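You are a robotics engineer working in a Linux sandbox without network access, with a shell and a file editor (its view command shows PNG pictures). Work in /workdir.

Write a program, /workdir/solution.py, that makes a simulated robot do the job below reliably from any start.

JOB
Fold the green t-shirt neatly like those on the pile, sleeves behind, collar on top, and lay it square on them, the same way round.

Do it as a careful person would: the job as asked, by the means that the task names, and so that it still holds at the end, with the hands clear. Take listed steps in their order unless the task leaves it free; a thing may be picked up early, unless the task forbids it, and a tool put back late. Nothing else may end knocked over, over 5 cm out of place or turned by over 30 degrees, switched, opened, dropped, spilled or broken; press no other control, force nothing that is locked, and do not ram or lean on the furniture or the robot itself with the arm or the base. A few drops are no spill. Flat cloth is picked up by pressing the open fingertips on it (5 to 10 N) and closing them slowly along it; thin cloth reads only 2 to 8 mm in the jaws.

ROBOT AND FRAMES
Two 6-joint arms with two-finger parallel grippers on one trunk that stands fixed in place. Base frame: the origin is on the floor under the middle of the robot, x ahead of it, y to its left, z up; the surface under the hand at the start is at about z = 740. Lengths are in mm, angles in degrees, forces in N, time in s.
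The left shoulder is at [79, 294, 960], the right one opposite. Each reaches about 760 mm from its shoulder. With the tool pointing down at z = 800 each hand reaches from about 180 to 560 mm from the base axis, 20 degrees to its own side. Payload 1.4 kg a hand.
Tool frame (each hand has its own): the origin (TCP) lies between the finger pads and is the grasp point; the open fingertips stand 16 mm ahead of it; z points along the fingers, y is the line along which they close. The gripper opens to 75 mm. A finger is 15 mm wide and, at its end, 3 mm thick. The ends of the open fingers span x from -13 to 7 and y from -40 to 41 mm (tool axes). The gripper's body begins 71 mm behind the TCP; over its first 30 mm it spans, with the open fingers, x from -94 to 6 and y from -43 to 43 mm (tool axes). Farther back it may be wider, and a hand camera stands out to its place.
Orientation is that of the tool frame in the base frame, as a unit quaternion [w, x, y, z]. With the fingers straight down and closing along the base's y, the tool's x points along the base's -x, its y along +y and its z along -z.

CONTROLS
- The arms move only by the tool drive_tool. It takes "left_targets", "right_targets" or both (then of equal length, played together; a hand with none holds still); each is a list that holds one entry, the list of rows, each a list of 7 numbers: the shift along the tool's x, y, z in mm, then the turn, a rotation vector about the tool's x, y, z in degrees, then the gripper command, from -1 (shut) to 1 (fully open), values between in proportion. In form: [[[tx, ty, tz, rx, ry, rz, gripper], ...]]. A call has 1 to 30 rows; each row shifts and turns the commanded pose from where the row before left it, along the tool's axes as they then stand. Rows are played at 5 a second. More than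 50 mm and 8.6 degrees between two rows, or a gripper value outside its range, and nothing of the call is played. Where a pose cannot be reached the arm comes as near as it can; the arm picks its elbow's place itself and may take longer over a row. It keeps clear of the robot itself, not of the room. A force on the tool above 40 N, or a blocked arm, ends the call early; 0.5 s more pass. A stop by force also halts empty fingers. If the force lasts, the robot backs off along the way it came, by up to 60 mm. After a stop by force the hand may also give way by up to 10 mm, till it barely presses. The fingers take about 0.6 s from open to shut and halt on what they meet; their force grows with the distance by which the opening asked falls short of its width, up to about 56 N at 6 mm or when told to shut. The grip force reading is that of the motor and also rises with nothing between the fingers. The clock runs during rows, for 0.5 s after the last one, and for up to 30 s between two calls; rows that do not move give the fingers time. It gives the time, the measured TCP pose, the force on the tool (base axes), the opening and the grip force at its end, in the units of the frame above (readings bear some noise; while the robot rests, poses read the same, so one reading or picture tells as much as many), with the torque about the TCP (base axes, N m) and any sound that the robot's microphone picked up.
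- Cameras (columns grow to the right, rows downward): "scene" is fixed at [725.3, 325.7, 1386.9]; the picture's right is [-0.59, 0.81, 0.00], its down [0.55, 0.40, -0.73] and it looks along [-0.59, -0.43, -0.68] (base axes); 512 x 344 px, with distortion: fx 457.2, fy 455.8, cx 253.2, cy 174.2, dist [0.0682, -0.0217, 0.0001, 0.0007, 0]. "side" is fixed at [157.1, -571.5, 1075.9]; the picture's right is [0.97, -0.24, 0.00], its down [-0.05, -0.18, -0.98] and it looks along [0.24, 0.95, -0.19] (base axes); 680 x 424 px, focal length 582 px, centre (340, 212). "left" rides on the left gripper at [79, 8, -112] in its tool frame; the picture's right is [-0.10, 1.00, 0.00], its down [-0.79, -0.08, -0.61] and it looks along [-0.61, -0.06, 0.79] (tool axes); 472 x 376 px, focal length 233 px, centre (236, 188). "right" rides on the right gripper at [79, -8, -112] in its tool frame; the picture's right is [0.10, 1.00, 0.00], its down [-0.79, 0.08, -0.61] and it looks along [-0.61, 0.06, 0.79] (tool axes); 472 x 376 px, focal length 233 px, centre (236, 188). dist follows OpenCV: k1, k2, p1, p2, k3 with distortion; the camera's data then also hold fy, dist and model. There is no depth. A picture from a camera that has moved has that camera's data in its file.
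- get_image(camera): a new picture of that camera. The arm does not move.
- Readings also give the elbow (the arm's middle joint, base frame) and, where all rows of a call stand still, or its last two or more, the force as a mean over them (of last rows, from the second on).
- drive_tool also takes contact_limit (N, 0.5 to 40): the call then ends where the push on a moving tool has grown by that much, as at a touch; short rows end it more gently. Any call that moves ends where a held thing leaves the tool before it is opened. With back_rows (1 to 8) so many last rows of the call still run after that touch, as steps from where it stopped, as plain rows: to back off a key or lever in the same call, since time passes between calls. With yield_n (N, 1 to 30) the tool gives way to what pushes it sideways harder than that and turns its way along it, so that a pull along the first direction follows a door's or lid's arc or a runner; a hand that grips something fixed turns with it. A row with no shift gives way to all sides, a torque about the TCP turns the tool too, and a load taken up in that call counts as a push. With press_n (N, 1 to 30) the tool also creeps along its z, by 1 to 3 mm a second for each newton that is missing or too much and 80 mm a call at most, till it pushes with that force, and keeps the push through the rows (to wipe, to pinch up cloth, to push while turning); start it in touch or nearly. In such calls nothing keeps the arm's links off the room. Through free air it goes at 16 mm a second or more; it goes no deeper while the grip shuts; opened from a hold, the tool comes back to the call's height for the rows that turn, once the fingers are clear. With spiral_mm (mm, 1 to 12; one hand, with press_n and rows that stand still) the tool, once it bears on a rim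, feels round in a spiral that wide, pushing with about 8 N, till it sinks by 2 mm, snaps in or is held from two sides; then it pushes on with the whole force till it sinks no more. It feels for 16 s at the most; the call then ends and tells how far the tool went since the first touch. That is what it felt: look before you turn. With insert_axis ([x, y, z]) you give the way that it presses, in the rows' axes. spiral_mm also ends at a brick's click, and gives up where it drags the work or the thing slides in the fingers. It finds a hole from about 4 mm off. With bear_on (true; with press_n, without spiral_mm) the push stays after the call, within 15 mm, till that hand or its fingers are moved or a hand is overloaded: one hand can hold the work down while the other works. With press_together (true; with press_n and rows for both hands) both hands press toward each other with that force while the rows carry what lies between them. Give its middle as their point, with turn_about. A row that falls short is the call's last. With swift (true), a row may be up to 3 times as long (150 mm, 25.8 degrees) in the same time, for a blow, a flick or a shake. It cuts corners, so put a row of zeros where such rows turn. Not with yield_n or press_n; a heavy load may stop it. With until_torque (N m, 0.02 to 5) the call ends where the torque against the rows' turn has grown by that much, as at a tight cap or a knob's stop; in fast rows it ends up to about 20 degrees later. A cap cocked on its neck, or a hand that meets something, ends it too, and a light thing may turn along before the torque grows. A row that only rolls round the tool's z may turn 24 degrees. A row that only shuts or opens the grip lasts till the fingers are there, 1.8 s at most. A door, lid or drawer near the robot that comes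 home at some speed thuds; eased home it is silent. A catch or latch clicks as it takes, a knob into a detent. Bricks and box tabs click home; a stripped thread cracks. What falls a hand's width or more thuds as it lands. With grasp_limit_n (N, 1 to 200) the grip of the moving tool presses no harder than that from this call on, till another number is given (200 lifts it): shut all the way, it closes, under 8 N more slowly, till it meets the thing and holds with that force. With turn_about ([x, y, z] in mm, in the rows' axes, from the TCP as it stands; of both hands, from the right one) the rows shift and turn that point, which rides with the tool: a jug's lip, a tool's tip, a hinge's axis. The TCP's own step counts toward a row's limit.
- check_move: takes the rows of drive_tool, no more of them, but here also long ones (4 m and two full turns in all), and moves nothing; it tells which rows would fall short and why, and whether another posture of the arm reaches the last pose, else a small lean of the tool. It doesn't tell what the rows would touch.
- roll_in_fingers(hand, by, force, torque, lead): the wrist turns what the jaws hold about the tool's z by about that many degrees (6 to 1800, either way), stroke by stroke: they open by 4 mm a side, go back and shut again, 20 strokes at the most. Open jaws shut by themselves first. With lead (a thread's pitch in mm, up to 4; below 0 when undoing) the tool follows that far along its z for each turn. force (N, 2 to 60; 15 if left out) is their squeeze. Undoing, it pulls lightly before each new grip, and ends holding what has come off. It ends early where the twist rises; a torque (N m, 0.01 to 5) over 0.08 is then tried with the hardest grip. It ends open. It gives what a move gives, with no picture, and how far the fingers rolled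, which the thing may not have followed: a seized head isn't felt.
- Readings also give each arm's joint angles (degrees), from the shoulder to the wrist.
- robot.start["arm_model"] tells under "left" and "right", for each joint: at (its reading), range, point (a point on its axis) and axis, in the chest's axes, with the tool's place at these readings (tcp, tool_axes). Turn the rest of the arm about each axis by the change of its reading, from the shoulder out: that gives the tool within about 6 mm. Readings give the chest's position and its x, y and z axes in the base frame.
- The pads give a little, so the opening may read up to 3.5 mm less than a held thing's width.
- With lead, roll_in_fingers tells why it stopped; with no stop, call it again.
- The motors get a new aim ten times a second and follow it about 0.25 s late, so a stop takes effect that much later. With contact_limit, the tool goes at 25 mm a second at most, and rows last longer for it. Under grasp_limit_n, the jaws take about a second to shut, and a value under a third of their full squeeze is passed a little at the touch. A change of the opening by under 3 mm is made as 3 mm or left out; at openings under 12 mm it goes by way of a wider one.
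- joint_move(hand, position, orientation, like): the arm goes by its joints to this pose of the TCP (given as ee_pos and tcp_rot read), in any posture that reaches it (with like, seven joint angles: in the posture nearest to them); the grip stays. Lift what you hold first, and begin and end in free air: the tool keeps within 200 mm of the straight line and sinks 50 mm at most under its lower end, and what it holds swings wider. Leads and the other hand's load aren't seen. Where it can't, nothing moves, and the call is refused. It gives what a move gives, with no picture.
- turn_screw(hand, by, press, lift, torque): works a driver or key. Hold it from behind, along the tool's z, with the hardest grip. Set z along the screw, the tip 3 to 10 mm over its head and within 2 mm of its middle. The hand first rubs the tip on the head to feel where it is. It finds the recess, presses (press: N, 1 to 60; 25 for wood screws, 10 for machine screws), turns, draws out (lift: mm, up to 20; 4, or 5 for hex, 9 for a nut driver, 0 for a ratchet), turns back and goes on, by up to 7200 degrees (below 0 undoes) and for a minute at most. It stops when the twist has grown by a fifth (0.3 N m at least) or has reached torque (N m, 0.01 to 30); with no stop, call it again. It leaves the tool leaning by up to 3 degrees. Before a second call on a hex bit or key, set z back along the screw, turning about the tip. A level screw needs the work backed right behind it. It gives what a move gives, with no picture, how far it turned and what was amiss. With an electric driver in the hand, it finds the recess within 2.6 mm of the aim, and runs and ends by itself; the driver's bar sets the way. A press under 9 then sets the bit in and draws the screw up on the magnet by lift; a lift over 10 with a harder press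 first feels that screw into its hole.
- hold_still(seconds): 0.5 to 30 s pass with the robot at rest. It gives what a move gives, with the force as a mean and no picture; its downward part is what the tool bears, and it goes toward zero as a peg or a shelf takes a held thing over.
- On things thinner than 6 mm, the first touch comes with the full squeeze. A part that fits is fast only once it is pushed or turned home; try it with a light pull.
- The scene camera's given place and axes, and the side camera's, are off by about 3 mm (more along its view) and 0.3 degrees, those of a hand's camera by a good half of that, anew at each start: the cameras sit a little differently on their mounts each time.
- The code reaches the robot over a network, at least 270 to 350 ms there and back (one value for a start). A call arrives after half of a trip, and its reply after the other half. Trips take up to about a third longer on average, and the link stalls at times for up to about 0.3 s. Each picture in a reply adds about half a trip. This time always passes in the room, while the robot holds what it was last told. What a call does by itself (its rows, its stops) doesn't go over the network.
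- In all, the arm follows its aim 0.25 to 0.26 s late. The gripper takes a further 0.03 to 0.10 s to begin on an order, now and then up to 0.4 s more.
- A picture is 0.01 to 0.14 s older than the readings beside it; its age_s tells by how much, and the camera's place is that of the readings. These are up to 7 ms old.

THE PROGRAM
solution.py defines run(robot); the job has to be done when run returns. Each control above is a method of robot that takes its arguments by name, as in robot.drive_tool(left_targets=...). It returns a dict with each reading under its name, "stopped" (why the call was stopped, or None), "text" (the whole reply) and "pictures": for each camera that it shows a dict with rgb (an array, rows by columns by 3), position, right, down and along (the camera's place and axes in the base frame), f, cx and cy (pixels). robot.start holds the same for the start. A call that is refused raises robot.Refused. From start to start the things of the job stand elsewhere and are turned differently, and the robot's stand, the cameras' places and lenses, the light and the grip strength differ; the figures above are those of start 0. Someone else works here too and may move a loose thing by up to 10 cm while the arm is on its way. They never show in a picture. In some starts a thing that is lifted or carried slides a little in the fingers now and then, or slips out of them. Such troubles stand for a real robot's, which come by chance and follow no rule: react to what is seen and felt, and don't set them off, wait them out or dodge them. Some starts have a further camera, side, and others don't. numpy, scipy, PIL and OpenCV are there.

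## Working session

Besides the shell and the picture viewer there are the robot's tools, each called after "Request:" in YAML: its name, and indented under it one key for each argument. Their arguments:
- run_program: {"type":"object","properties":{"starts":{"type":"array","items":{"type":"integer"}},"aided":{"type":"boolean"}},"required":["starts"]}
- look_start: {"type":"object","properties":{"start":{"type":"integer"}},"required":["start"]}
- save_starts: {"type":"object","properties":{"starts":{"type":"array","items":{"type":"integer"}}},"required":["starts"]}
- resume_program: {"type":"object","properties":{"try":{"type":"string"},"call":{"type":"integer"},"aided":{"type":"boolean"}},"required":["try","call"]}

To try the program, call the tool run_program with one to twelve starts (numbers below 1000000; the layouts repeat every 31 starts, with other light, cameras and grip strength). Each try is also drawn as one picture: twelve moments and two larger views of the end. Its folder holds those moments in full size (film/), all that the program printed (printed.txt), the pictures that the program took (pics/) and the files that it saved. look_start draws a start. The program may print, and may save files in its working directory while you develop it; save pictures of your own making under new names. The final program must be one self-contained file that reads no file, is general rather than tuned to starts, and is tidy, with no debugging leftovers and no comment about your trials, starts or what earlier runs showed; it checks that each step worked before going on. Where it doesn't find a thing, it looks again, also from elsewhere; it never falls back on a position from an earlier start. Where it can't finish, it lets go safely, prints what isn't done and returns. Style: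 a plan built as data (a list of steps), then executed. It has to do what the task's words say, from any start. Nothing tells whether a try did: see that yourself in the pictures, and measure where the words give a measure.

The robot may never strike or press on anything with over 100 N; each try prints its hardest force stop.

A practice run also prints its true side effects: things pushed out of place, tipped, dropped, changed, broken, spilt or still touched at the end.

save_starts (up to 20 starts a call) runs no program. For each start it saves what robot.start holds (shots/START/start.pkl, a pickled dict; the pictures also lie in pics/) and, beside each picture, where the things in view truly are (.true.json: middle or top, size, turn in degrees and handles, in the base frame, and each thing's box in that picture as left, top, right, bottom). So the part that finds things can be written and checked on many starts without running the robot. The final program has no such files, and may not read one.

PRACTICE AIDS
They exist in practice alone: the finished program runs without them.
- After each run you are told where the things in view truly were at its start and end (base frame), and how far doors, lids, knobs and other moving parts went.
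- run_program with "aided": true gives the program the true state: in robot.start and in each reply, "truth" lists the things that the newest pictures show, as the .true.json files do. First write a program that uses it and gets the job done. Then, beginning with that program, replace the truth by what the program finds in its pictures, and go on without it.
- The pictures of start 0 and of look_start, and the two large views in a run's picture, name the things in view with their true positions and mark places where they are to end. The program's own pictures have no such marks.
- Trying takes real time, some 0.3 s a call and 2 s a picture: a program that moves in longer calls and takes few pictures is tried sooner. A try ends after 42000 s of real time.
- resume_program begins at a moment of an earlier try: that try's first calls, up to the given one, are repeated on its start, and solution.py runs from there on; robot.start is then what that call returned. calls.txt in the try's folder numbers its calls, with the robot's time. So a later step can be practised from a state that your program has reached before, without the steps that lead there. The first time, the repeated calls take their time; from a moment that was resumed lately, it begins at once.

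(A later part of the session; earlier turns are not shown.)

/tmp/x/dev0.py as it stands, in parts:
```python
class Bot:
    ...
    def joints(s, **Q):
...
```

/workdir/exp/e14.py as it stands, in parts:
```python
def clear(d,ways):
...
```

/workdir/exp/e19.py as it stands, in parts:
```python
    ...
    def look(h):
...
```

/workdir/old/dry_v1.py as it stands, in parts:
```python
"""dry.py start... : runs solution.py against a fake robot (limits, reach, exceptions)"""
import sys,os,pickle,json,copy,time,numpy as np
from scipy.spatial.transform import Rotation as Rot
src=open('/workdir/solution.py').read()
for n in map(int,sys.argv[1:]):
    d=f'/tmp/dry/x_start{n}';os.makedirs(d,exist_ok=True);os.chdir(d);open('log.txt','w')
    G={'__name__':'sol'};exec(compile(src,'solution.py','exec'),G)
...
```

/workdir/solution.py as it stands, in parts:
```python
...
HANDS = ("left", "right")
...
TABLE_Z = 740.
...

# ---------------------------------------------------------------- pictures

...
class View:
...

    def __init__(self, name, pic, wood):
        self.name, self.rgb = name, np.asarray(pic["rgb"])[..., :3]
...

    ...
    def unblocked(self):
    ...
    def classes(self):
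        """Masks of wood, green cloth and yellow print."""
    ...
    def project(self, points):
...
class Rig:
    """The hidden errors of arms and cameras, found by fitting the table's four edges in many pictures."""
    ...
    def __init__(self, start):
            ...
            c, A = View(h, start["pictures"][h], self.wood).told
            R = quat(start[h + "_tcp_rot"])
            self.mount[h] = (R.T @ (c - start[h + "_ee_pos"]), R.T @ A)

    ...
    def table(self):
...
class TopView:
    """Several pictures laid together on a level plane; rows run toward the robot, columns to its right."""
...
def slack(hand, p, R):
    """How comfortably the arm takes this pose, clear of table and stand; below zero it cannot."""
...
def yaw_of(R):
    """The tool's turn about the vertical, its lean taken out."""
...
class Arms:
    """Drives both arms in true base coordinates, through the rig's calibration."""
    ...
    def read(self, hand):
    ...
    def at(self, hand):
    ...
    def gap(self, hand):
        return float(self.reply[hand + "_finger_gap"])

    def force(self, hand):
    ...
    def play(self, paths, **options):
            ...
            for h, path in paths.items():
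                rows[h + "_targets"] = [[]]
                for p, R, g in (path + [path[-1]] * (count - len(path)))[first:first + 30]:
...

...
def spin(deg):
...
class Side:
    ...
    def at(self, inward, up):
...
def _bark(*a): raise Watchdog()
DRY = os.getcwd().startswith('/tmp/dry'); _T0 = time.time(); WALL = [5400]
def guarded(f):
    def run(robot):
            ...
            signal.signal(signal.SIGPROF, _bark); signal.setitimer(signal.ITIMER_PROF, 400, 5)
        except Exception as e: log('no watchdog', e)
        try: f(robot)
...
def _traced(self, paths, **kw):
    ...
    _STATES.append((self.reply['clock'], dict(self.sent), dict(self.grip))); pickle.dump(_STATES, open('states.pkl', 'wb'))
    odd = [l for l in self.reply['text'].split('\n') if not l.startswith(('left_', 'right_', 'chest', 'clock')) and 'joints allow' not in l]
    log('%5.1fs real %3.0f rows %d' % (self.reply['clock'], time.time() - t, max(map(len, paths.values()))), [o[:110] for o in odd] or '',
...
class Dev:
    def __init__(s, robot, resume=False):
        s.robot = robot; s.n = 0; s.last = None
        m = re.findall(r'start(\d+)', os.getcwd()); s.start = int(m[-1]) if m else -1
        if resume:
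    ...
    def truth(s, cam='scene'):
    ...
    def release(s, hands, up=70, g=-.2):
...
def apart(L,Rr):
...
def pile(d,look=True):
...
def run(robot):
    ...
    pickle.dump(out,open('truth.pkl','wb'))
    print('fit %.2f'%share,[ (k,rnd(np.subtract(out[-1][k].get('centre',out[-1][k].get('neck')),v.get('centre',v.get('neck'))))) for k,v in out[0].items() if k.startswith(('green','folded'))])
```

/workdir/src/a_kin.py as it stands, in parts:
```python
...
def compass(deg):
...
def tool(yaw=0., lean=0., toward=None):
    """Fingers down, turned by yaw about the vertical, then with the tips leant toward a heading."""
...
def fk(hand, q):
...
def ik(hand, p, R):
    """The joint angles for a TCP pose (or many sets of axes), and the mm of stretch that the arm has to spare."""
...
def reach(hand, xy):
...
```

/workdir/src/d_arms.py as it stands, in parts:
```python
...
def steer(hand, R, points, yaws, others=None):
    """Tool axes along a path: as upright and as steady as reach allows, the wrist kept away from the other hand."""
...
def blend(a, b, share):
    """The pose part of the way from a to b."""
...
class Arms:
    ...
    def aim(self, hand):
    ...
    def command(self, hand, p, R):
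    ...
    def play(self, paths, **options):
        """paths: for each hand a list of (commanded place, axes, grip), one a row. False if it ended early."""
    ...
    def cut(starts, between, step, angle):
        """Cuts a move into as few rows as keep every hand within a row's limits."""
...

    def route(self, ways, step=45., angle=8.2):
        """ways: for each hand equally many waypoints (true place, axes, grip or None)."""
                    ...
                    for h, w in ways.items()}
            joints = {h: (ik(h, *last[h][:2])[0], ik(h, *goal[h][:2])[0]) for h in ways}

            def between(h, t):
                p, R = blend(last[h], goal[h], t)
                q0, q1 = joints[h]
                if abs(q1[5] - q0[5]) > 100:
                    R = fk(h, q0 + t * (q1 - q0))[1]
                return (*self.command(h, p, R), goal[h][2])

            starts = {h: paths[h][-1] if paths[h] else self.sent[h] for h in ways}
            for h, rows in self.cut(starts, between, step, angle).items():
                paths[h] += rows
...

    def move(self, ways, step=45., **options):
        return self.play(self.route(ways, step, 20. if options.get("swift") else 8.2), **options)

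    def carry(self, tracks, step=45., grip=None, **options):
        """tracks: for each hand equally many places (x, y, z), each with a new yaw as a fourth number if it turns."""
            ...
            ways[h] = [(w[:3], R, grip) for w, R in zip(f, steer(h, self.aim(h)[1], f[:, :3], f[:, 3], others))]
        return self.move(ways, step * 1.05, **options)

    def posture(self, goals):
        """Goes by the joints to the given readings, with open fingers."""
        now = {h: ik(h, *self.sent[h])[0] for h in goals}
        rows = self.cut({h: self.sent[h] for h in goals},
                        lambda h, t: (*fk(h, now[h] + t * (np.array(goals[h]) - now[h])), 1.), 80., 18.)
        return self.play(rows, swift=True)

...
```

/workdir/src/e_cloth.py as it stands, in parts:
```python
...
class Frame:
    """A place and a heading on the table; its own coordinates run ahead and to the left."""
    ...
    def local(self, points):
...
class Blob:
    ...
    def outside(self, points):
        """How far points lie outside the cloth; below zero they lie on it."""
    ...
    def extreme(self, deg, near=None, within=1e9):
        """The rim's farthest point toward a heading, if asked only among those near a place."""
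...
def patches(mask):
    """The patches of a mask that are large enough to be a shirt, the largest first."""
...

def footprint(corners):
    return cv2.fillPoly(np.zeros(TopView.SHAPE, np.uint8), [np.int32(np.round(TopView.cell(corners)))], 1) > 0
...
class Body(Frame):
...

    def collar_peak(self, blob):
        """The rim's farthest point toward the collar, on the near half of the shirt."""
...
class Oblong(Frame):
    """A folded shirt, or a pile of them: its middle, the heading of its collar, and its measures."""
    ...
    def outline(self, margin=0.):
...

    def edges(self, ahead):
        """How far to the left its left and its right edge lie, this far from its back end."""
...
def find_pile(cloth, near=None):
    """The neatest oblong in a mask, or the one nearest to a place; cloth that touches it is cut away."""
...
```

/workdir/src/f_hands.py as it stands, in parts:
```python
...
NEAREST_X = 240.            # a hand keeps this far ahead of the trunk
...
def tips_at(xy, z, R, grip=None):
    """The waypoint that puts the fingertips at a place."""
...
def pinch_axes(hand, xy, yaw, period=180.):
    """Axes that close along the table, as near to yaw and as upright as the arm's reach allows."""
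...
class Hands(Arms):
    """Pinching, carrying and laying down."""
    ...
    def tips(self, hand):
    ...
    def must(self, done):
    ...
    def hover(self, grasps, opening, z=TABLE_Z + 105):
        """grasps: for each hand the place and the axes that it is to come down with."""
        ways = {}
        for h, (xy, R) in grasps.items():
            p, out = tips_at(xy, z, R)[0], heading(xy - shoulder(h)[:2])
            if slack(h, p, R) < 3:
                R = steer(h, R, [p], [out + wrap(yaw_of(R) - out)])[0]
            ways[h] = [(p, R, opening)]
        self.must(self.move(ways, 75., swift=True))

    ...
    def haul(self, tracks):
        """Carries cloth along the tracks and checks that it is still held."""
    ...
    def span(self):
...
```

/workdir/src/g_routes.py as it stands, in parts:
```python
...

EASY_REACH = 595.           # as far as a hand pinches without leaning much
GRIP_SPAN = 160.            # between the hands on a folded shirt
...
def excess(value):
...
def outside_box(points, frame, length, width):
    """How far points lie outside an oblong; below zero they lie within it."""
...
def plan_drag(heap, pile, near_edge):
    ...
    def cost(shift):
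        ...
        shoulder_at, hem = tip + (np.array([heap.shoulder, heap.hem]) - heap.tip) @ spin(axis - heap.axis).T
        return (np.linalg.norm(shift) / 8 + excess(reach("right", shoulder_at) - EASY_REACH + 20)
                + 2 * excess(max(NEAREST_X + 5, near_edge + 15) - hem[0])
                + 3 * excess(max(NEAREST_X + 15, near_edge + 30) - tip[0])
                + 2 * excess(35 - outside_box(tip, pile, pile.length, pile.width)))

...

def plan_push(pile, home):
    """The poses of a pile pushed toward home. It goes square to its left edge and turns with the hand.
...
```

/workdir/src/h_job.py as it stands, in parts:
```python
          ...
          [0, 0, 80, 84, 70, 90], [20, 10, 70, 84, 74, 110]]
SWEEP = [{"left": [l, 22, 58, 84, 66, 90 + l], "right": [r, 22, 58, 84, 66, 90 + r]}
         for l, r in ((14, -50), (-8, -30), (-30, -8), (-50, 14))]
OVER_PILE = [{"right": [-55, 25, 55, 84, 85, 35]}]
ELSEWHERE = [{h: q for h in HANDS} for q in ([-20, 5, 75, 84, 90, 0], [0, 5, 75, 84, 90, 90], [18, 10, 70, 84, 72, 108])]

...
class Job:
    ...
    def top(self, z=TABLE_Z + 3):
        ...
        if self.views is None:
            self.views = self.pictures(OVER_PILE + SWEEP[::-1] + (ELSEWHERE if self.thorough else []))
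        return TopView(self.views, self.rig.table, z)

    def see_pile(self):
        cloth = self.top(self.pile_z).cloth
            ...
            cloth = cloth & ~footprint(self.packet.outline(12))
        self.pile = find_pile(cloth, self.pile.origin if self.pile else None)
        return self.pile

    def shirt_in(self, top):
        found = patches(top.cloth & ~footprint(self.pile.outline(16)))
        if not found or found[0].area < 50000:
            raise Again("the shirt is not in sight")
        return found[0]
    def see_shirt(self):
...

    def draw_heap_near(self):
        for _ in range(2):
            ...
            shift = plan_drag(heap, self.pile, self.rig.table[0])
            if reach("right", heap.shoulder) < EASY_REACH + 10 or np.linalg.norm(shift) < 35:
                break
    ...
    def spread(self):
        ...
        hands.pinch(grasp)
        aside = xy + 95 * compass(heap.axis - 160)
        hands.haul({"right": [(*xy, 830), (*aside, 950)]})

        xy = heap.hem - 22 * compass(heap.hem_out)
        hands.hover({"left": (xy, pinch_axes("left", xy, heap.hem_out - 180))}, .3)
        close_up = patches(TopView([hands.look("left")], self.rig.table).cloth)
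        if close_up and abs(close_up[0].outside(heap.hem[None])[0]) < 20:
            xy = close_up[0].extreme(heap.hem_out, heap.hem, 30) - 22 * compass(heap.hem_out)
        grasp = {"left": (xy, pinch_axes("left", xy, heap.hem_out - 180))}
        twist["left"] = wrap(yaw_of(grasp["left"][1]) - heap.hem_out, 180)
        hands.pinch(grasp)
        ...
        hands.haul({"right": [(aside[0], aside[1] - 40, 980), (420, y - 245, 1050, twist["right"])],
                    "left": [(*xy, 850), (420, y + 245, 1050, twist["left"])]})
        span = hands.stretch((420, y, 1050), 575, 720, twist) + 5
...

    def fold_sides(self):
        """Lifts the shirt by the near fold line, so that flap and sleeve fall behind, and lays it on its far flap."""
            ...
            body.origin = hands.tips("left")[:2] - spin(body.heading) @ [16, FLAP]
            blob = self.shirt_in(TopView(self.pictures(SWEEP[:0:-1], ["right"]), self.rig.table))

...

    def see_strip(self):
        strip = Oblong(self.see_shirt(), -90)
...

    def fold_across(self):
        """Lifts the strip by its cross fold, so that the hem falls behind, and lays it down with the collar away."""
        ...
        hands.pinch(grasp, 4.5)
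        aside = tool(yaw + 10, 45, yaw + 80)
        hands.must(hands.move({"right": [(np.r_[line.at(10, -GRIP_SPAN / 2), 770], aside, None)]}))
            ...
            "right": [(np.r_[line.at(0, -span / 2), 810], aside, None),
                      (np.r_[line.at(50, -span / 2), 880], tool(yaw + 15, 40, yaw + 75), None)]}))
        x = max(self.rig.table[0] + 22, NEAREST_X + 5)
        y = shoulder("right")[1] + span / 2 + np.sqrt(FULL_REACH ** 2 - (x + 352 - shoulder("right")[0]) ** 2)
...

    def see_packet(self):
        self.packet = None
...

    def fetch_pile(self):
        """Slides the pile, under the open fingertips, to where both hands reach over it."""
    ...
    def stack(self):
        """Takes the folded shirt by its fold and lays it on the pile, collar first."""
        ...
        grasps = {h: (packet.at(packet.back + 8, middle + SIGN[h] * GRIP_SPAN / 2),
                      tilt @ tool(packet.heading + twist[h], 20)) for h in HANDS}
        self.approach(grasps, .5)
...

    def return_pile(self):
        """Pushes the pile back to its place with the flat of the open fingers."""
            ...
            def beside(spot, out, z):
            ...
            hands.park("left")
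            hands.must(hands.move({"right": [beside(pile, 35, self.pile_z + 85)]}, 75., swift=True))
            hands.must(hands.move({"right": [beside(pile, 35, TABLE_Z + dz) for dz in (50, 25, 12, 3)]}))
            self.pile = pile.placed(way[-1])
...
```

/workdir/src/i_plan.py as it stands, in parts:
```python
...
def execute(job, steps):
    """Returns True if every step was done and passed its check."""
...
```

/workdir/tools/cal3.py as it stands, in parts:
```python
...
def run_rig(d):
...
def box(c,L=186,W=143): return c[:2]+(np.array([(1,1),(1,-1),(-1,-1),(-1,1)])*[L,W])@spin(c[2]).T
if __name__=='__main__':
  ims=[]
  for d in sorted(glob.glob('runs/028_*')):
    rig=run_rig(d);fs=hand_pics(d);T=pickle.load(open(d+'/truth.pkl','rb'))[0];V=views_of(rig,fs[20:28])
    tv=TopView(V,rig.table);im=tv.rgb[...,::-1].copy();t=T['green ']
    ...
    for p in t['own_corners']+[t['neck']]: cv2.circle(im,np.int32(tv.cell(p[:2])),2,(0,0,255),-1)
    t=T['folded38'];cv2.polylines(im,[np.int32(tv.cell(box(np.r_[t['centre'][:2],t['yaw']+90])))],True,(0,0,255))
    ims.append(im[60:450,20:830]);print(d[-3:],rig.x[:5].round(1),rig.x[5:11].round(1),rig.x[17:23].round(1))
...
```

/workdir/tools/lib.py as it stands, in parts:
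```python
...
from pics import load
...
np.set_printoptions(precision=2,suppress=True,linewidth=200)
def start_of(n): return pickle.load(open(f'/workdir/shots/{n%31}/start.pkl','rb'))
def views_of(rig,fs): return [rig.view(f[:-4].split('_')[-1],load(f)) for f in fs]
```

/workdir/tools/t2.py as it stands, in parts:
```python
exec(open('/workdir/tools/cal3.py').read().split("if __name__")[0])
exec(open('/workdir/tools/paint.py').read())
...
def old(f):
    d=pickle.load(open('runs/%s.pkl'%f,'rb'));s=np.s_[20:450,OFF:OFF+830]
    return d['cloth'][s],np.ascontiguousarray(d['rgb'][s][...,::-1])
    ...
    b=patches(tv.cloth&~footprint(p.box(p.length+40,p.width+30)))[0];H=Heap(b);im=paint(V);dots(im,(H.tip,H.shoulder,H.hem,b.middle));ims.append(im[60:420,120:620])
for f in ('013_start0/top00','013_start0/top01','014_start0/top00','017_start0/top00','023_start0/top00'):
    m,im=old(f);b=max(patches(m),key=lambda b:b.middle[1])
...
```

```bash
cd /workdir && cat > src/dev.py <<'E'


# ---- development tracer
import os, re, time, glob, pickle, signal, traceback
class Watchdog(BaseException): pass
def _bark(*a): raise Watchdog()
DRY = os.getcwd().startswith('/tmp/dry'); _T0 = time.time(); WALL = 14000; LAST = 99; FIRST = None; SNAP = True
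START = int((re.findall(r'start(\d+)', os.getcwd()) or [-1])[-1])
np.set_printoptions(precision=1, suppress=True, linewidth=200)
_log = open('log.txt', 'a'); _calls = [0]; _n = [0]; STEP = ['']; NOTE = []
def log(*a): print(*a, file=_log, flush=True)
def note(*a): log('#', *a); NOTE.append(' '.join(map(str, a)))
def rnd(x): return np.round(np.asarray(x, float)).astype(int).tolist()
class Counting:
    def __init__(s, r): s._r = r; s.start = r.start; s.Refused = r.Refused
    def __getattr__(s, k):
        f = getattr(s._r, k)
        def g(**kw):
            if time.time() - _T0 > WALL: raise Watchdog()
            _calls[0] += 1; r = f(**kw); s.clock = r.get('clock', getattr(s, 'clock', 0)); return r
        return g
_play = Arms.play
def _traced(self, paths, **kw):
    n = max(map(len, paths.values())); g = lambda h, i: (paths[h][min(i, len(paths[h]) - 1)] if h in paths else self.sent[h])[:2]
    c = min(apart(g('left', i), g('right', i)) for i in range(n)); sl = min(float(slack(h, *w[:2])) for h in paths for w in paths[h])
    low = min(w[0][2] for p in paths.values() for w in p); x = min(w[0][0] for p in paths.values() for w in p)
    t = time.time(); want = {h: p[-1] for h, p in paths.items()}; ok = _play(self, paths, **kw)
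    odd = [l for l in self.reply['text'].split('\n') if l and not l.startswith(('left_', 'right_', 'chest', 'clock')) and 'joints allow' not in l]
    log('c%d %.0fs r%.0f n%d' % (_calls[0], self.reply['clock'], time.time() - t, n), [o[:130] for o in odd] or '', 'NEAR %d' % c if c < 152 else '', 'SLACK %.0f' % sl if sl < -.5 else '', 'LOWX %d' % x if x < 228 and low < 900 else '',
        *['| %s %s l%d e%s F%s g%.1f' % (h[0], rnd(self.at(h)[0]), np.degrees(np.arccos(-self.at(h)[1][2, 2])), rnd(self.read(h)[0] - want[h][0]), rnd(self.force(h)), self.gap(h)) for h in paths] if low < 1000 or not kw.get('swift') else [])
    if odd and not DRY: NOTE.append('c%d %s' % (_calls[0], odd[0][:70]))
    return ok
Arms.play = _traced
_haul = Hands.haul
def _snapped(self, tracks):
    try: _haul(self, tracks)
    finally:
        if SNAP and not DRY and len(tracks) == 2 and self.at('left')[0][2] > 1100: self.robot.get_image(camera='scene')
Hands.haul = _snapped
def paint(views, z=TABLE_Z + 3):
    T = TopView; rows, cols = np.indices(T.SHAPE, dtype=np.float32); grid = np.stack([T.X0 - T.CELL * rows, T.Y0 - T.CELL * cols, np.full_like(rows, z)], -1)
    colour = np.zeros(T.SHAPE + (3,), np.float32); total = np.zeros(T.SHAPE, np.float32)
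    for v in views:
        uv = v.project(grid); w, g, y = v.classes(); inner = cv2.distanceTransform(np.pad(np.uint8(v.unblocked()), 1), cv2.DIST_L2, 3)[1:-1, 1:-1]
        L = cv2.remap(np.dstack([w | g | y, np.minimum(inner / 10, 1)]).astype(np.float32), uv, None, cv2.INTER_LINEAR)
        ray = grid - np.float32(v.pose[0]); far = np.linalg.norm(ray, axis=-1); weight = L[..., 1] * (np.abs(ray[..., 2]) / far) ** 6 * (2.2 * v.f[0] / far) ** 2
        level = np.median(v.rgb[w], axis=0) if w.sum() > 500 else np.median(v.rgb, axis=(0, 1))
        rgb = cv2.remap(v.rgb, uv, None, cv2.INTER_CUBIC) * np.float32([190, 150, 105] / (level + 1))
        sharp = np.float32(weight ** 6 * (.02 + ndi.maximum_filter(L[..., 0], 9)) ** 3); colour += rgb * sharp[..., None]; total += sharp
    return np.ascontiguousarray(np.uint8(np.clip(colour / (total[..., None] + 1e-30), 0, 255))[..., ::-1])
_pictures = Job.pictures; _pending = []
def flush(job):
    for name, V in _pending:
        z = job.pile_z + 8 if name.endswith(('stack', 'return_pile')) else TABLE_Z + 3
        cv2.imwrite(name + '.png', paint(V, z)); top = TopView(V, job.rig.table, z)
        np.savez_compressed(name, cloth=top.cloth, print=top.print, seen=top.seen, calls=[v.call for v in V])
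    _pending.clear()
def _kept(self, postures, hands=HANDS):
    V = _pictures(self, postures, hands)
    if len(V) < 18 and not DRY:
        _pending.append(('top%02d_%s' % (_n[0], STEP[0]), V)); _n[0] += 1
    return V
Job.pictures = _kept
_look = Arms.look
def _numbered(self, cam): v = _look(self, cam); v.call = _calls[0]; return v
Arms.look = _numbered
def brief(o): return '%s %.0f L%.0f W%.0f neck%.0f fill%.2f' % (rnd(o.origin), o.heading, o.length, o.width, o.neck, o.fill)
def watch(cls, name, tell):
    f = getattr(cls, name)
    def g(self, *a, **k):
        r = f(self, *a, **k); tell(self, r, *a); return r
    g.__name__ = name; setattr(cls, name, g)
    for steps in (PLAN, CLOSING): steps[:] = [tuple(g if x is f else x for x in s) for s in steps]
watch(Job, 'see_pile', lambda j, r: log('pile', brief(r)))
watch(Job, 'see_strip', lambda j, r: log('strip', brief(r), rnd([r.edges(a) for a in (25, 310, r.length - 70)])))
watch(Job, 'see_packet', lambda j, r: log('packet', brief(r), rnd([r.edges(a) for a in (25, 180, r.length - 70)])))
watch(Body, '__init__', lambda b, r, blob: log('body', rnd(b.origin), round(b.heading), 'fit %.2f area %.2f' % (b.fit, blob.area / 480 / 679)))
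watch(Body, 'collar_peak', lambda b, r, blob: log('peak', rnd(b.local(r))))
watch(Heap, '__init__', lambda h, r, blob: log('heap', rnd([h.tip, h.shoulder, h.hem]), round(h.axis), 'reach', round(reach('right', h.shoulder)), 'area', round(blob.area)))
watch(Hands, 'stretch', lambda h, r, *a: note('span', round(r)))
watch(Hands, 'pinch', lambda h, r, g, *a: log('pinched', [(k, rnd(v[0]), round(yaw_of(v[1])), rnd(h.tips(k)[:2] - v[0]), h.gap(k)) for k, v in g.items()]))
watch(Rig, 'fit', lambda g, r, *a: log('fit %.2f' % r, g.x))
_attempt = attempt
def attempt(job, action):
    def traced(j):
        try: return action(j)
        except Trouble as e: note(action.__name__, type(e).__name__, e); raise
    if not action.__name__.startswith('see_'): STEP[0] = action.__name__; log('==', STEP[0])
    try: return _attempt(job, traced)
    finally: flush(job)
def pack(o): return (type(o).__name__, o.__dict__) if isinstance(o, Frame) else o
def unpack(o):
    if isinstance(o, tuple) and o[0] in ('Frame', 'Oblong'):
        r = object.__new__(globals()[o[0]]); r.__dict__.update(o[1]); return r
    return o
def save(job, k):
    h = job.hands
    pickle.dump(dict(k=k, call=_calls[0], clock=h.robot.clock, n=_n[0], rig=job.rig.__dict__, sent=h.sent, grip=h.grip, reply={k: v for k, v in h.reply.items() if k != 'pictures'},
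                     job={k: pack(v) for k, v in job.__dict__.items() if k not in ('rig', 'hands', 'views')}), open('step%d.pkl' % k, 'wb'))
    pickle.dump(job.rig.__dict__, open('rig.pkl', 'wb')); log('CHECKPOINT', k, 'call', _calls[0], 'wall', int(time.time() - _T0))
def restore(robot):
    for f in sorted(glob.glob('/workdir/runs/*_start%d/step*.pkl' % START))[::-1]:
        s = pickle.load(open(f, 'rb'))
        if abs(s['clock'] - robot.start['clock']) < .25: break
    else: raise SystemExit('no checkpoint')
    job = Job.__new__(Job); job.rig = Rig.__new__(Rig); job.rig.__dict__.update(s['rig']); robot.start = s['reply']; job.hands = Hands(robot, job.rig)
    job.hands.sent, job.hands.grip, job.views = s['sent'], s['grip'], None; job.__dict__.update({k: unpack(v) for k, v in s['job'].items()})
    _calls[0], _n[0] = s['call'], s['n']; robot.clock = s['clock']; log('resumed', f); return job, s['k']
def run(robot):
    try: signal.signal(signal.SIGPROF, _bark); signal.setitimer(signal.ITIMER_PROF, 500, 5)
    except Exception as e: log('no watchdog', e)
    try:
        robot = Counting(robot); job, first = restore(robot) if robot.start['clock'] > 1 else (Job(robot), 0)
        for k, step in list(enumerate(PLAN))[first:LAST]:
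            if not execute(job, [step]): break
            save(job, k + 1)
            if k == 3: note('strip', brief(Oblong(job.see_shirt(), -90)))
            if k == 4: note('packet', brief(job.packet))
        if LAST > len(PLAN): execute(job, CLOSING)
        if job.home: note('home', rnd(job.pile.origin - job.home.origin), round(job.pile.heading - job.home.heading))
    except BaseException:
        log(traceback.format_exc()); print(traceback.format_exc()[-400:])
    finally:
        try: signal.setitimer(signal.ITIMER_PROF, 0)
        except Exception: pass
    log('wall', int(time.time() - _T0)); print('; '.join(NOTE)[-420:])
E
cat > tools/build.sh <<'E'
#!/bin/bash
# build.sh final | build.sh 'python lines for the dev build' [exp file]
cd /workdir
if [ "$1" = final ]; then cat src/[a-z]_*.py > solution.py; else (cat src/[a-z]_*.py src/dev.py; echo "$1"; [ -n "$2" ] && cat "$2") > solution.py; fi
python3 -m py_compile solution.py
E
cat > tools/layouts.py <<'E'
"""collects table, pile and heap outline of every layout seen so far -> layouts.pkl"""
exec(open('/workdir/tools/cal3.py').read().split("if __name__")[0])
out=pickle.load(open('layouts.pkl','rb')) if os.path.exists('layouts.pkl') else {}
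for d in sorted(glob.glob('runs/0[2-9]*_start*')):
    n=int(d.split('start')[1])%31
    if n in out or d<'runs/028': continue
    if d.startswith('runs/028'):
        rig=run_rig(d);V=views_of(rig,hand_pics(d)[20:28]);t=pickle.load(open(d+'/truth.pkl','rb'))[0]['folded38'];cloth=TopView(V,rig.table).cloth
        try: p=find_pile(TopView(V,rig.table,779).cloth);c=np.r_[p.origin,p.heading]
        except Trouble: c=np.r_[t['centre'][:2],t['yaw']+90]
    elif os.path.exists(d+'/step1.pkl'):
        rig=run_rig(d);p=pickle.load(open(d+'/step1.pkl','rb'))['job']['pile'][1];c=np.r_[p['origin'],p['heading']];cloth=np.load(d+'/top00_calibrate.npz')['cloth']
    else: continue
    out[n]=dict(table=rig.table.copy(),pile=c,heap=patches(cloth&~footprint(Frame(c[:2],c[2]).box(385,315)))[0].rim)
pickle.dump(out,open('layouts.pkl','wb'));print(sorted(out))
if not os.path.exists('shapes.pkl'):
    S={k:max(patches(pickle.load(open('runs/%s.pkl'%f,'rb'))['cloth'][20:450,:830]),key=lambda b:b.middle[1]).rim for k,f in dict(body='013_start0/top01',dragged='014_start0/top00',strip='017_start0/top00',packet='023_start0/top00').items()}
    d='runs/028_start310';rig=run_rig(d);m=TopView(views_of(rig,hand_pics(d)[20:28]),rig.table,779).cloth;p=find_pile(m);S['pile']=p.rim
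    pickle.dump(S,open('shapes.pkl','wb'))
E
cat > tools/dry.py <<'E'
"""dry.py layout... : runs the dev build of solution.py against a fake robot and a fake world"""
import sys,os,pickle,time,numpy as np,cv2,io,contextlib
from scipy.spatial.transform import Rotation as Rot
src=open('/workdir/solution.py').read();LAY=pickle.load(open('/workdir/layouts.pkl','rb'));S=pickle.load(open('/workdir/shapes.pkl','rb'))
for n in map(int,sys.argv[1:]) if sys.argv[1:] else sorted(LAY):
    d=f'/tmp/dry/x_start{n}';os.makedirs(d,exist_ok=True);os.chdir(d);open('log.txt','w')
    G={'__name__':'sol'};exec(compile(src,'solution.py','exec'),G);L=LAY[n%31];spin=G['spin'];step=G['STEP']
    st=pickle.load(open(f'/workdir/shots/{n%31}/start.pkl','rb'));W=dict(shirt=L['heap'].copy(),pile=L['pile'].copy(),awake=0)
    class Fake:
        class Refused(Exception): pass
        start=dict(st);clock=0
        pose={h:(np.array(st[h+'_ee_pos'],float),G['quat'](st[h+'_tcp_rot'])) for h in G['HANDS']};gap={'left':75,'right':75}
        def reply(s,text=''):
            r=dict(s.start,clock=s.clock,stopped=None,text=text)
            for h,(p,R) in s.pose.items():
                q=Rot.from_matrix(R).as_quat();r[h+'_ee_pos']=list(p);r[h+'_tcp_rot']=[q[3],*q[:3]];r[h+'_finger_gap']=s.gap[h]
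            return r
        def drive_tool(s,**k):
            m=3 if k.get('swift') else 1;was=dict(s.pose)
            for h in G['HANDS']:
                if h+'_targets' not in k: continue
                rows=k[h+'_targets'][0];assert 1<=len(rows)<=30
                for r in rows:
                    assert np.linalg.norm(r[:3])<=50*m and np.linalg.norm(r[3:6])<=8.6*m and -1<=r[6]<=1,r
                    p,R=s.pose[h];s.pose[h]=(p+R@r[:3],R@Rot.from_rotvec(r[3:6],degrees=True).as_matrix());s.gap[h]=max(6,37.5*(1+r[6]))
            s.clock+=.2*len(rows)+.8
            if min(s.gap.values())<10: W['awake']+=.2*len(rows)+.8
            (p0,R0),(p1,R1)=was['right'],s.pose['right'];t0,t1=p0+16*R0[:,2],p1+16*R1[:,2]
            if step[0]=='fetch_pile' and max(t0[2],t1[2])<765: W['pile']+=[*(t1-t0)[:2],G['yaw_of'](R1)-G['yaw_of'](R0)]
            if step[0]=='return_pile' and max(t0[2],t1[2])<748: y=G['yaw_of'](R1)-90;W['pile']=np.r_[t1[:2]-148*G['compass'](y+90),y]
            return s.reply()
        def hold_still(s,seconds): s.clock+=seconds;return s.reply()
        def get_image(s,camera): return dict(stopped=None,text='',clock=s.clock,pictures={camera:st['pictures'][camera]})
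    def top(self,views,table,z=743):
        c=W['pile'];self.cloth=G['footprint'](c[:2]+S['pile']@spin(c[2]).T)
        if W['shirt'] is not None: self.cloth|=G['footprint'](W['shirt'])
        self.seen=np.ones_like(self.cloth);self.print=G['footprint'](G['Frame'](c[:2] if W['shirt'] is None else W['shirt'].mean(0),0).box(50,100))
    G['TopView'].__init__=top
    G['Rig'].fit=lambda self,V:(self.x.__setitem__(slice(0,4),L['table']),.9)[1]
    H=G['Hands'];span,tips,release,haul=H.span,H.tips,H.release,H.haul
    H.span=lambda s:min(span(s),556 if step[0]=='spread' else 640)
    H.tips=lambda s,h:np.maximum(tips(s,h),[-1e9,-1e9,779 if step[0]=='fetch_pile' else 0])
    def hauled(s,tracks):
        a={h:s.tips(h)[:2] for h in tracks};haul(s,tracks)
        if step[0]=='draw_heap_near':
            sh=s.tips('right')[:2]-a['right'];ax=ax0=G['heading'](W['shirt'].mean(0)-a['right'])
            for _ in range(8): ax-=np.degrees(G['compass'](ax+90)@sh/8/350)
            W['shirt']=a['right']+sh+(W['shirt']-a['right'])@spin(ax-ax0).T
        if step[0]=='fold_sides' and list(tracks)==['left']: W['shirt']=S['dragged']+s.tips('left')[:2]-[440,570]
    def released(s,*hands,**k):
        m=(s.at('left')[0]+s.at('right')[0])[:2]/2;release(s,*hands,**k);W['awake']+=5
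        W['shirt']={'spread':S['body']+m-[690,130],'fold_sides':S['strip']+m-[288,150],'fold_across':S['packet']+m-[300,120],'stack':None}.get(step[0],W['shirt'])
    H.haul,H.release=hauled,released
    t=time.time();f=Fake();o=io.StringIO()
    with contextlib.redirect_stdout(o): G['run'](f)
    flags=[];cur=''
    import re
    for l in open('log.txt'):
        if l.startswith('=='): cur=l[3:-1]
        flags+=['%s:%s %s'%(cur,l.split()[0],m) for m in re.findall(r'(?:NEAR|SLACK|LOWX) -?\d+',l)]
    print(n,'sim',round(f.clock),'awake',round(W['awake']),'cpu',round(time.time()-t),flags,re.sub(r'(span|strip|packet) [^;]*;','',o.getvalue()).strip()[-330:],flush=True)
E
timeout 300 python3 tools/layouts.py && tools/build.sh '' && timeout 280 python3 tools/dry.py 0 4
```

```text
[0, 1, 2, 3, 4, 5, 6, 7, 8, 9, 10, 11]
0 sim 268 awake 116 cpu 5 ['fold_across:c139 NEAR 143', 'fold_across:c140 NEAR 141', 'stack:c185 NEAR 141', 'stack:c187 NEAR 141', 'stack:c188 NEAR 141', 'stack:c188 SLACK -3', 'stack:c189 NEAR 144', 'return_pile:c207 SLACK -62'] home [2, 0] -1
4 sim 267 awake 115 cpu 5 ['spread:c73 NEAR 148', 'fold_across:c139 NEAR 143', 'fold_across:c140 NEAR 141', 'stack:c185 NEAR 141', 'stack:c187 NEAR 141', 'stack:c188 NEAR 141', 'stack:c188 SLACK -3', 'stack:c189 NEAR 144', 'return_pile:c207 SLACK -62'] home [2, -1] 1
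```

```bash
cd /workdir && cat > /tmp/x.py <<'E'
_p3=Arms.play
def _detail(self,paths,**kw):
    if _calls[0]+1 in DETAIL:
        n = max(map(len, paths.values())); g = lambda h, i: (paths[h][min(i, len(paths[h]) - 1)] if h in paths else self.sent[h])[:2]
        for i in range(n): log('   ',round(apart(g('left',i),g('right',i))),*[(rnd(g(h,i)[0]),rnd(ik(h,*g(h,i))[0]),round(float(slack(h,*g(h,i))))) for h in paths])
    return _p3(self,paths,**kw)
Arms.play=_detail
E
tools/build.sh 'DETAIL=(139,140,187,188,207)' /tmp/x.py && timeout 280 python3 tools/dry.py 0 >/dev/null; grep -E "^    |^c(139|140|187|188|207) " /tmp/dry/x_start0/log.txt | cut -c1-150 | awk 'NR%2==0 || /^c/'
```

```text
    270 ([419, 298, 998], [-4, 16, 81, 72, 91, 46], 16)
    165 ([473, 196, 909], [11, 42, 63, 71, 90, 28], 17)
c139 145s r0 n5  NEAR 143   | l [500, 145, 861] l0 e[0, 0, 0] F[0, 0, -2] g75.0
    145 ([501, 144, 804], [18, 64, 47, 69, 90, 18], 11)
c140 146s r0 n3  NEAR 141   | l [500, 145, 770] l0 e[0, 0, 0] F[0, 0, -2] g75.0
    142 ([250, 272, 800], [4, -10, 159, 21, 71, -83], 5) ([257, 103, 802], [66, 37, 98, 23, 88, -27], 10)
c187 200s r0 n3  NEAR 141   | l [250, 273, 769] l21 e[0, 0, 0] F[0, 0, -2] g56.2 | r [256, 102, 769] l21 e[0, 0, 0] F[1, 0, 0] g56.2
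    141 ([250, 272, 751], [4, 6, 163, 0, 71, -83], -3) ([257, 104, 753], [66, 43, 100, 15, 88, -27], -2)
    141 ([255, 272, 751], [4, 7, 162, 1, 71, -83], -3) ([261, 104, 753], [65, 44, 100, 15, 88, -28], -2)
    141 ([260, 272, 751], [4, 8, 161, 1, 71, -83], -3) ([266, 104, 753], [65, 44, 99, 15, 88, -29], 0)
    141 ([264, 272, 751], [4, 8, 160, 1, 71, -83], -1) ([270, 104, 753], [64, 44, 98, 16, 87, -29], 2)
    141 ([266, 272, 751], [4, 9, 159, 1, 71, -83], 0) ([273, 104, 753], [64, 44, 98, 16, 87, -29], 3)
c188 203s r0 n10  NEAR 141 SLACK -3  | l [266, 273, 751] l21 e[0, 0, 0] F[0, 0, -2] g6.0 | r [272, 102, 751] l21 e[0, 0, 0] F[1, 0, 0] g6.0
    622 ([380, -466, 1067], [-43, 1, 92, 62, 70, 68], 26)
    608 ([386, -342, 1016], [-12, -22, 125, 43, 95, 117], 1)
    606 ([379, -281, 987], [6, -20, 128, 42, 109, 117], 1)
    584 ([375, -248, 970], [16, -16, 127, 44, 115, 117], 1)
    580 ([378, -266, 979], [16, -19, 132, 43, 116, 158], -40)
    570 ([381, -284, 987], [19, -18, 131, 44, 117, -158], -40)
    568 ([384, -302, 995], [20, -13, 126, 45, 117, -117], 1)
    491 ([400, -209, 968], [35, 5, 114, 54, 123, -117], 1)
    374 ([417, -81, 922], [47, 42, 70, 79, 117, -83], 9)
    309 ([459, 18, 891], [50, 70, 22, 87, 112, -63], 1)
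c207 229s r0 n20   SLACK -62  | r [429, 30, 835] l16 e[0, 0, 0] F[1, 0, 0] g75.0
```

```bash
cd /workdir && python3 - <<'E'
def sub(f,*pairs):
    s=open(f).read()
    for a,b in pairs:
        assert a in s,(f,a);s=s.replace(a,b)
    open(f,'w').write(s)
open('tools/sub.py','w').write('''def sub(f,*pairs):
    s=open(f).read()
    for a,b in pairs:
        assert a in s,(f,a);s=s.replace(a,b)
    open(f,'w').write(s)
''')
sub('src/d_arms.py',('''    def posture(self, goals):
        """Goes by the joints to the given readings, with open fingers."""''','''    def posture(self, goals, grip=1.):
        """Goes by the joints to the given readings."""'''),("(np.array(goals[h]) - now[h])), 1.), 80., 18.)","(np.array(goals[h]) - now[h])), grip), 80., 18.)"),
('''            joints = {h: (ik(h, *last[h][:2])[0], ik(h, *goal[h][:2])[0]) for h in ways}

            def between(h, t):
                p, R = blend(last[h], goal[h], t)
                q0, q1 = joints[h]
                if abs(q1[5] - q0[5]) > 100:
                    R = fk(h, q0 + t * (q1 - q0))[1]
                return (*self.command(h, p, R), goal[h][2])
''','''
            def between(h, t):
                return (*self.command(h, *blend(last[h], goal[h], t)), goal[h][2])
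'''),
('''    def route(self, ways, step=45., angle=8.2):''','''    def route(self, ways, step):'''),("self.cut(starts, between, step, angle).items()","self.cut(starts, between, step, 8.2).items()"),
('''    def move(self, ways, step=45., **options):
        return self.play(self.route(ways, step, 20. if options.get("swift") else 8.2), **options)

    def carry(self, tracks, step=45., grip=None, **options):''','''    def move(self, ways, step=45.):
        return self.play(self.route(ways, step))

    def carry(self, tracks, step=45., grip=None):'''),("self.move(ways, step * 1.05, **options)","self.move(ways, step * 1.05)"))
sub('src/f_hands.py',('''        ways = {}
        for h, (xy, R) in grasps.items():
            p, out''','''        goals = {}
        for h, (xy, R) in grasps.items():
            p, out'''),('''            ways[h] = [(p, R, opening)]
        self.must(self.move(ways, 75., swift=True))''','''            goals[h] = ik(h, *self.command(h, p, R))[0]
        self.must(self.posture(goals, opening))'''))
sub('src/h_job.py',("OVER_PILE + SWEEP[::-1]","SWEEP"),('''SWEEP = [{"left": [l, 22, 58, 84, 66, 90 + l], "right": [r, 22, 58, 84, 66, 90 + r]}
         for l, r in ((14, -50), (-8, -30), (-30, -8), (-50, 14))]
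OVER_PILE = [{"right": [-55, 25, 55, 84, 85, 35]}]
''','''SWEEP = [{"right": [-55, 25, 55, 84, 85, 35]}] + [
    {"left": [l, 22, 58, 84, 66, 90 + l], "right": [r, 22, 58, 84, 66, 90 + r]}
    for l, r in ((14, -50), (-8, -30), (-30, -8), (-50, 14))]
'''),("SWEEP[:0:-1]","SWEEP[2:]"),("tool(yaw + 10, 45, yaw + 80)","tool(yaw, 45, yaw + 60)"),("tool(yaw + 15, 40, yaw + 75)","tool(yaw + 5, 40, yaw + 60)"),
("x = max(self.rig.table[0] + 22, NEAREST_X + 5)","x = max(self.rig.table[0] + 22, NEAREST_X + 20)"),("twist[h], 20)) for h","twist[h], 27)) for h"),
('''            hands.must(hands.move({"right": [beside(pile, 35, self.pile_z + 85)]}, 75., swift=True))
''','''            hands.hover({"right": (pile.at(0, pile.width / 2 + 45), tool(pile.heading + 90, -22))}, 1., self.pile_z + 85)
'''))
sub('src/dev.py',("'LOWX %d' % x if x < 228 and low < 900 else '',","'LOWX %d' % x if x < 228 and low < 900 else '', 'DIP %d' % low if kw.get('swift') and low < min(min(self0[h], want[h][0][2]) for h in paths) - 5 and low < 900 else '',"),
("    t = time.time(); want","    self0 = {h: self.sent[h][0][2] for h in paths}\n    t = time.time(); want"))
sub('tools/dry.py',("NEAR|SLACK|LOWX","NEAR|SLACK|LOWX|DIP"))
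E
tools/build.sh '' && timeout 280 python3 tools/dry.py
```

```text
0 sim 257 awake 116 cpu 5 ['calibrate:c13 DIP 877', 'stack:c188 SLACK -1'] home [0, -1] -1
1 sim 257 awake 116 cpu 5 ['calibrate:c13 DIP 877', 'spread:c73 NEAR 129', 'stack:c188 SLACK -1'] home [2, -1] -1
2 sim 74 awake 10 cpu 1 ['calibrate:c13 DIP 877'] Not done: bring the heap within reach (the pile is not in sight).
draw_heap_near Again the pile is not in sight; draw_heap_near Again the pile is not in sight; draw_heap_near Again the pile is not in sight
3 sim 73 awake 10 cpu 1 ['calibrate:c13 DIP 877'] Not done: bring the heap within reach (the pile is not in sight).
draw_heap_near Again the pile is not in sight; draw_heap_near Again the pile is not in sight; draw_heap_near Again the pile is not in sight
4 sim 256 awake 115 cpu 5 ['calibrate:c13 DIP 877', 'spread:c73 NEAR 143', 'stack:c188 SLACK -1'] home [2, -1] 1
5 sim 257 awake 116 cpu 5 ['calibrate:c13 DIP 877', 'stack:c188 SLACK -1'] home [-2, 0] 1
6 sim 259 awake 115 cpu 5 ['calibrate:c13 DIP 877', 'stack:c188 SLACK -1'] home [2, -1] 0
7 sim 237 awake 105 cpu 5 ['calibrate:c13 DIP 877', 'spread:c52 NEAR 69', 'spread:c54 NEAR 85', 'spread:c55 NEAR 105', 'spread:c56 NEAR 110', 'stack:c167 SLACK -1'] home [1, -1] -1
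8 sim 238 awake 105 cpu 5 ['calibrate:c13 DIP 877', 'spread:c52 NEAR 18', 'spread:c54 NEAR 70', 'spread:c55 NEAR 93', 'spread:c56 NEAR 106', 'stack:c167 SLACK -1'] home [2, 0] 1
9 sim 73 awake 10 cpu 1 ['calibrate:c13 DIP 877'] Not done: bring the heap within reach (the pile is not in sight).
draw_heap_near Again the pile is not in sight; draw_heap_near Again the pile is not in sight; draw_heap_near Again the pile is not in sight
10 sim 256 awake 115 cpu 5 ['calibrate:c13 DIP 877', 'stack:c188 SLACK -1'] home [3, -1] 0
11 sim 263 awake 116 cpu 5 ['calibrate:c13 DIP 877'] home [2, -1] 1
```

```bash
cd /workdir && for n in 1 2 3 7 8 9; do echo "--- $n"; grep -E "^(heap|pinched)" /tmp/dry/x_start$n/log.txt | head -5 | cut -c1-120; grep ^pile /tmp/dry/x_start$n/log.txt | head -1; done; grep -E "^c(50|51|52|54|55|56) " /tmp/dry/x_start8/log.txt; python3 -c "
import pickle,numpy as np
L=pickle.load(open('layouts.pkl','rb'))
for n in L: print(n,L[n]['table'].round(),L[n]['pile'].round())"
```

```text
--- 1
heap [[448, -180], [446, 259], [256, 142]] 99 reach 679 area 82848
pinched [('right', [445, -160], 23, [0, 0], 6.0)]
heap [[316, -326], [468, 85], [247, 43]] 79 reach 561 area 83012
heap [[316, -326], [468, 85], [247, 43]] 79 reach 561 area 83012
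heap [[316, -326], [468, 85], [247, 43]] 79 reach 561 area 83012
pile [410, -487] 2 L347 W276 neck5 fill0.97
--- 2
heap [[526, -137], [475, 278], [294, 149]] 108 reach 712 area 79456
pinched [('right', [520, -118], 32, [0, 0], 6.0)]
pile [441, -371] -8 L347 W276 neck6 fill0.97
--- 3
heap [[463, -232], [510, 191], [305, 102]] 94 reach 666 area 81512
pinched [('right', [461, -212], 18, [0, 0], 6.0)]
pile [420, -439] 13 L347 W276 neck5 fill0.97
--- 7
heap [[390, -237], [411, 190], [212, 92]] 98 reach 603 area 81436
heap [[390, -237], [411, 190], [212, 92]] 98 reach 603 area 81436
heap [[390, -237], [411, 190], [212, 92]] 98 reach 603 area 81436
pinched [('right', [408, 170], 46, [0, 0], 6.0)]
pinched [('left', [234, 88], -12, [0, 0], 6.0)]
pile [470, -484] 7 L346 W276 neck5 fill0.97
--- 8
heap [[478, -225], [370, 196], [216, 45]] 114 reach 585 area 81312
heap [[478, -225], [370, 196], [216, 45]] 114 reach 585 area 81312
heap [[478, -225], [370, 196], [216, 45]] 114 reach 585 area 81312
pinched [('right', [373, 176], 62, [0, 0], 6.0)]
pinched [('left', [238, 47], 4, [0, 0], 6.0)]
pile [457, -507] 15 L347 W276 neck5 fill0.97
--- 9
heap [[407, -269], [478, 155], [267, 80]] 91 reach 618 area 82884
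pinched [('right', [406, -249], 15, [0, 0], 6.0)]
pile [466, -433] 14 L347 W276 neck5 fill0.97
c50 31s r0 n10      | r [370, 170, 745] l24 e[0, 0, 0] F[0, 0, 0] g6.0
c51 33s r0 n6      | r [440, 108, 950] l33 e[0, 0, 0] F[0, 0, 0] g6.0
c52 35s r0 n7  NEAR 18    | l [243, 47, 860] l19 e[0, 0, 0] F[1, -1, 0] g48.8
c54 37s r0 n3  NEAR 70    | l [243, 47, 769] l19 e[0, 0, 0] F[1, -1, 0] g48.8
c55 39s r0 n10  NEAR 93    | l [243, 47, 745] l19 e[0, 0, 0] F[1, -1, 0] g6.0
c56 43s r0 n14  NEAR 106    | r [420, -198, 1050] l22 e[0, 0, 0] F[0, 0, 0] g6.0 | l [420, 292, 1050] l16 e[0, 0, 0] F[1, -1, 0] g6.0
0 [ 193.  888. -708.  589.] [ 493. -439.    6.]
1 [ 191.  887. -751.  551.] [ 410. -487.    2.]
2 [ 187.  881. -701.  591.] [ 441. -371.   -8.]
3 [ 175.  871. -754.  542.] [ 420. -440.   13.]
4 [ 143.  831. -790.  502.] [ 433. -474.    9.]
5 [ 135.  830. -696.  600.] [ 467. -442.  -11.]
6 [ 138.  834. -801.  502.] [ 438. -549.   -8.]
7 [ 141.  834. -797.  500.] [ 470. -484.    7.]
8 [ 134.  825. -793.  508.] [ 457. -507.   15.]
9 [ 192.  886. -754.  543.] [ 465. -433.   14.]
10 [ 133.  832. -800.  500.] [ 484. -494.   -8.]
11 [ 239.  934. -849.  450.] [ 461. -612.    1.]
```

```bash
cd /workdir && python3 - <<'E'
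import sys;sys.path.insert(0,'tools')
from sub import sub
sub('src/g_routes.py',("EASY_REACH = 595.           # as far as a hand pinches without leaning much","PINCH_REACH = 635.          # as far from its shoulder as a hand pinches well"),
("excess(reach(\"right\", shoulder_at) - EASY_REACH + 20)","excess(reach(\"right\", shoulder_at) - PINCH_REACH + 35)"),
("+ 2 * excess(35 - outside_box(tip, pile, pile.length, pile.width)))","+ 5 * excess(25 - outside_box(tip, pile, pile.length, pile.width)))"),
('''def plan_push(pile, home):''','''def plan_aside(held, heap, grasp):
    """Where the right hand takes the heap's shoulder, so that the left hand has room for its grasp."""
    def room(place):
        R = steer("right", held[1], [place], [yaw_of(held[1])])[0]
        return min(apart(tips_at(grasp[0], TABLE_Z + dz, grasp[1])[:2], (place, R)) for dz in (0, 105))

    places = [np.r_[held[0][:2] + far * compass(heap.axis - 160), 950] for far in range(95, 330, 25)]
    return next((place for place in places if room(place) > 165), places[-1])


def plan_push(pile, home):'''))
sub('src/h_job.py',("< EASY_REACH + 10 or np.linalg.norm(shift) < 35","< PINCH_REACH or np.linalg.norm(shift) < 25"),
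('''        aside = xy + 95 * compass(heap.axis - 160)
        hands.haul({"right": [(*xy, 830), (*aside, 950)]})

        xy = heap.hem - 22 * compass(heap.hem_out)
        hands.hover({"left": (xy, pinch_axes("left", xy, heap.hem_out - 180))}, .3)
        close_up = patches(TopView([hands.look("left")], self.rig.table).cloth)
        if close_up and abs(close_up[0].outside(heap.hem[None])[0]) < 20:
            xy = close_up[0].extreme(heap.hem_out, heap.hem, 30) - 22 * compass(heap.hem_out)
        grasp = {"left": (xy, pinch_axes("left", xy, heap.hem_out - 180))}
''','''
        def hem_grasp(corner):
            inside = corner - 22 * compass(heap.hem_out)
            return {"left": (inside, pinch_axes("left", inside, heap.hem_out - 180))}

        grasp = hem_grasp(heap.hem)
        aside = plan_aside(hands.aim("right"), heap, grasp["left"])
        hands.haul({"right": [(*hands.aim("right")[0][:2], 830), aside]})
        hands.hover(grasp, .3)
        close_up = patches(TopView([hands.look("left")], self.rig.table).cloth)
        if close_up and abs(close_up[0].outside(heap.hem[None])[0]) < 25:
            grasp = hem_grasp(close_up[0].extreme(heap.hem_out, heap.hem, 35))
'''),('''"left": [(*xy, 850), (420, y + 245''','''"left": [(*grasp["left"][0], 850), (420, y + 245'''),
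('''        self.pile = find_pile(cloth, self.pile.origin if self.pile else None)
        return self.pile
''','''        try:
            self.pile = find_pile(cloth, self.pile.origin if self.pile else None)
        except Again:
            if not (self.pile and self.pile.still_in(cloth)):
                raise
        return self.pile
'''))
sub('src/e_cloth.py',('''    def edges(self, ahead):''','''    def still_in(self, cloth):
        """Whether it lies where it lay, though other cloth may now touch it."""
        around = footprint(self.outline(30)) & ~footprint(self.outline(10))
        return cloth[footprint(self.outline(-10))].mean() > .96 and cloth[around].mean() < .3

    def edges(self, ahead):'''))
E
tools/build.sh '' && timeout 280 python3 tools/dry.py | sed "s/'calibrate:c13 DIP 877',\? \?//"; for n in 1 2 3 7 8 9; do echo "--- $n"; grep -E "^(heap|pinched)" /tmp/dry/x_start$n/log.txt | uniq | head -5 | cut -c1-120;done
```

```text
0 sim 257 awake 116 cpu 5 ['stack:c188 SLACK -1'] home [0, -1] -1
1 sim 257 awake 116 cpu 5 ['stack:c188 SLACK -1'] home [2, -1] -1
2 sim 240 awake 118 cpu 5 ['stack:c188 SLACK -1'] home [2, -1] 1
3 sim 257 awake 117 cpu 5 ['stack:c188 SLACK -1'] home [2, 0] -1
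4 sim 256 awake 115 cpu 5 ['stack:c188 SLACK -1'] home [2, -1] 1
5 sim 257 awake 116 cpu 5 ['stack:c188 SLACK -1'] home [-2, 0] 1
6 sim 259 awake 115 cpu 5 ['stack:c188 SLACK -1'] home [2, -1] 0
7 sim 237 awake 105 cpu 5 ['stack:c167 SLACK -1'] home [1, -1] -1
8 sim 238 awake 106 cpu 5 ['spread:c52 NEAR 139', 'spread:c54 NEAR 146', 'stack:c167 SLACK -1'] home [2, 0] 1
9 sim 218 awake 106 cpu 5 ['stack:c167 SLACK -1', 'stack:c169 NEAR 94', 'stack:c170 NEAR 94', 'return_pile:c171 NEAR 118'] home [0, -1] -1
10 sim 255 awake 115 cpu 5 ['stack:c188 SLACK -1'] home [3, -1] 0
11 sim 263 awake 116 cpu 5 [] home [2, -1] 1
--- 1
heap [[448, -180], [446, 259], [256, 142]] 99 reach 679 area 82848
pinched [('right', [445, -160], 23, [0, 0], 6.0)]
heap [[419, -310], [470, 126], [266, 33]] 92 reach 591 area 82920
pinched [('right', [465, 106], 40, [0, 0], 6.0)]
pinched [('left', [287, 26], -18, [0, 0], 6.0)]
--- 2
heap [[526, -137], [475, 278], [294, 149]] 108 reach 712 area 79456
pinched [('right', [520, -118], 32, [0, 0], 6.0)]
heap [[674, -381], [573, 21], [406, -125]] 114 reach 605 area 65344
pinched [('right', [576, 1], 62, [0, 0], 6.0)]
pinched [('left', [428, -124], 4, [0, 0], 6.0)]
--- 3
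heap [[463, -232], [510, 191], [305, 102]] 94 reach 666 area 81512
pinched [('right', [461, -212], 18, [0, 0], 6.0)]
heap [[621, -339], [519, 79], [360, -75]] 113 reach 595 area 77792
pinched [('right', [522, 59], 61, [0, 0], 6.0)]
pinched [('left', [382, -74], 3, [0, 0], 6.0)]
--- 7
heap [[390, -237], [411, 190], [212, 92]] 98 reach 603 area 81436
pinched [('right', [408, 170], 46, [0, 0], 6.0)]
pinched [('left', [234, 88], -12, [0, 0], 6.0)]
pinched [('left', [378, 315], 91, [0, 0], 6.0)]
pinched [('right', [275, -127], 91, [0, 0], 6.0)]
--- 8
heap [[478, -225], [370, 196], [216, 45]] 114 reach 585 area 81312
pinched [('right', [373, 176], 62, [0, 0], 6.0)]
pinched [('left', [238, 47], 4, [0, 0], 6.0)]
pinched [('left', [378, 311], 91, [0, 0], 6.0)]
pinched [('right', [275, -131], 91, [0, 0], 6.0)]
--- 9
heap [[407, -269], [478, 155], [267, 80]] 91 reach 618 area 82884
pinched [('right', [473, 136], 39, [0, 0], 6.0)]
pinched [('left', [288, 73], -19, [0, 0], 6.0)]
pinched [('left', [378, 383], 91, [0, 0], 6.0)]
pinched [('right', [275, -59], 91, [0, 0], 6.0)]
```

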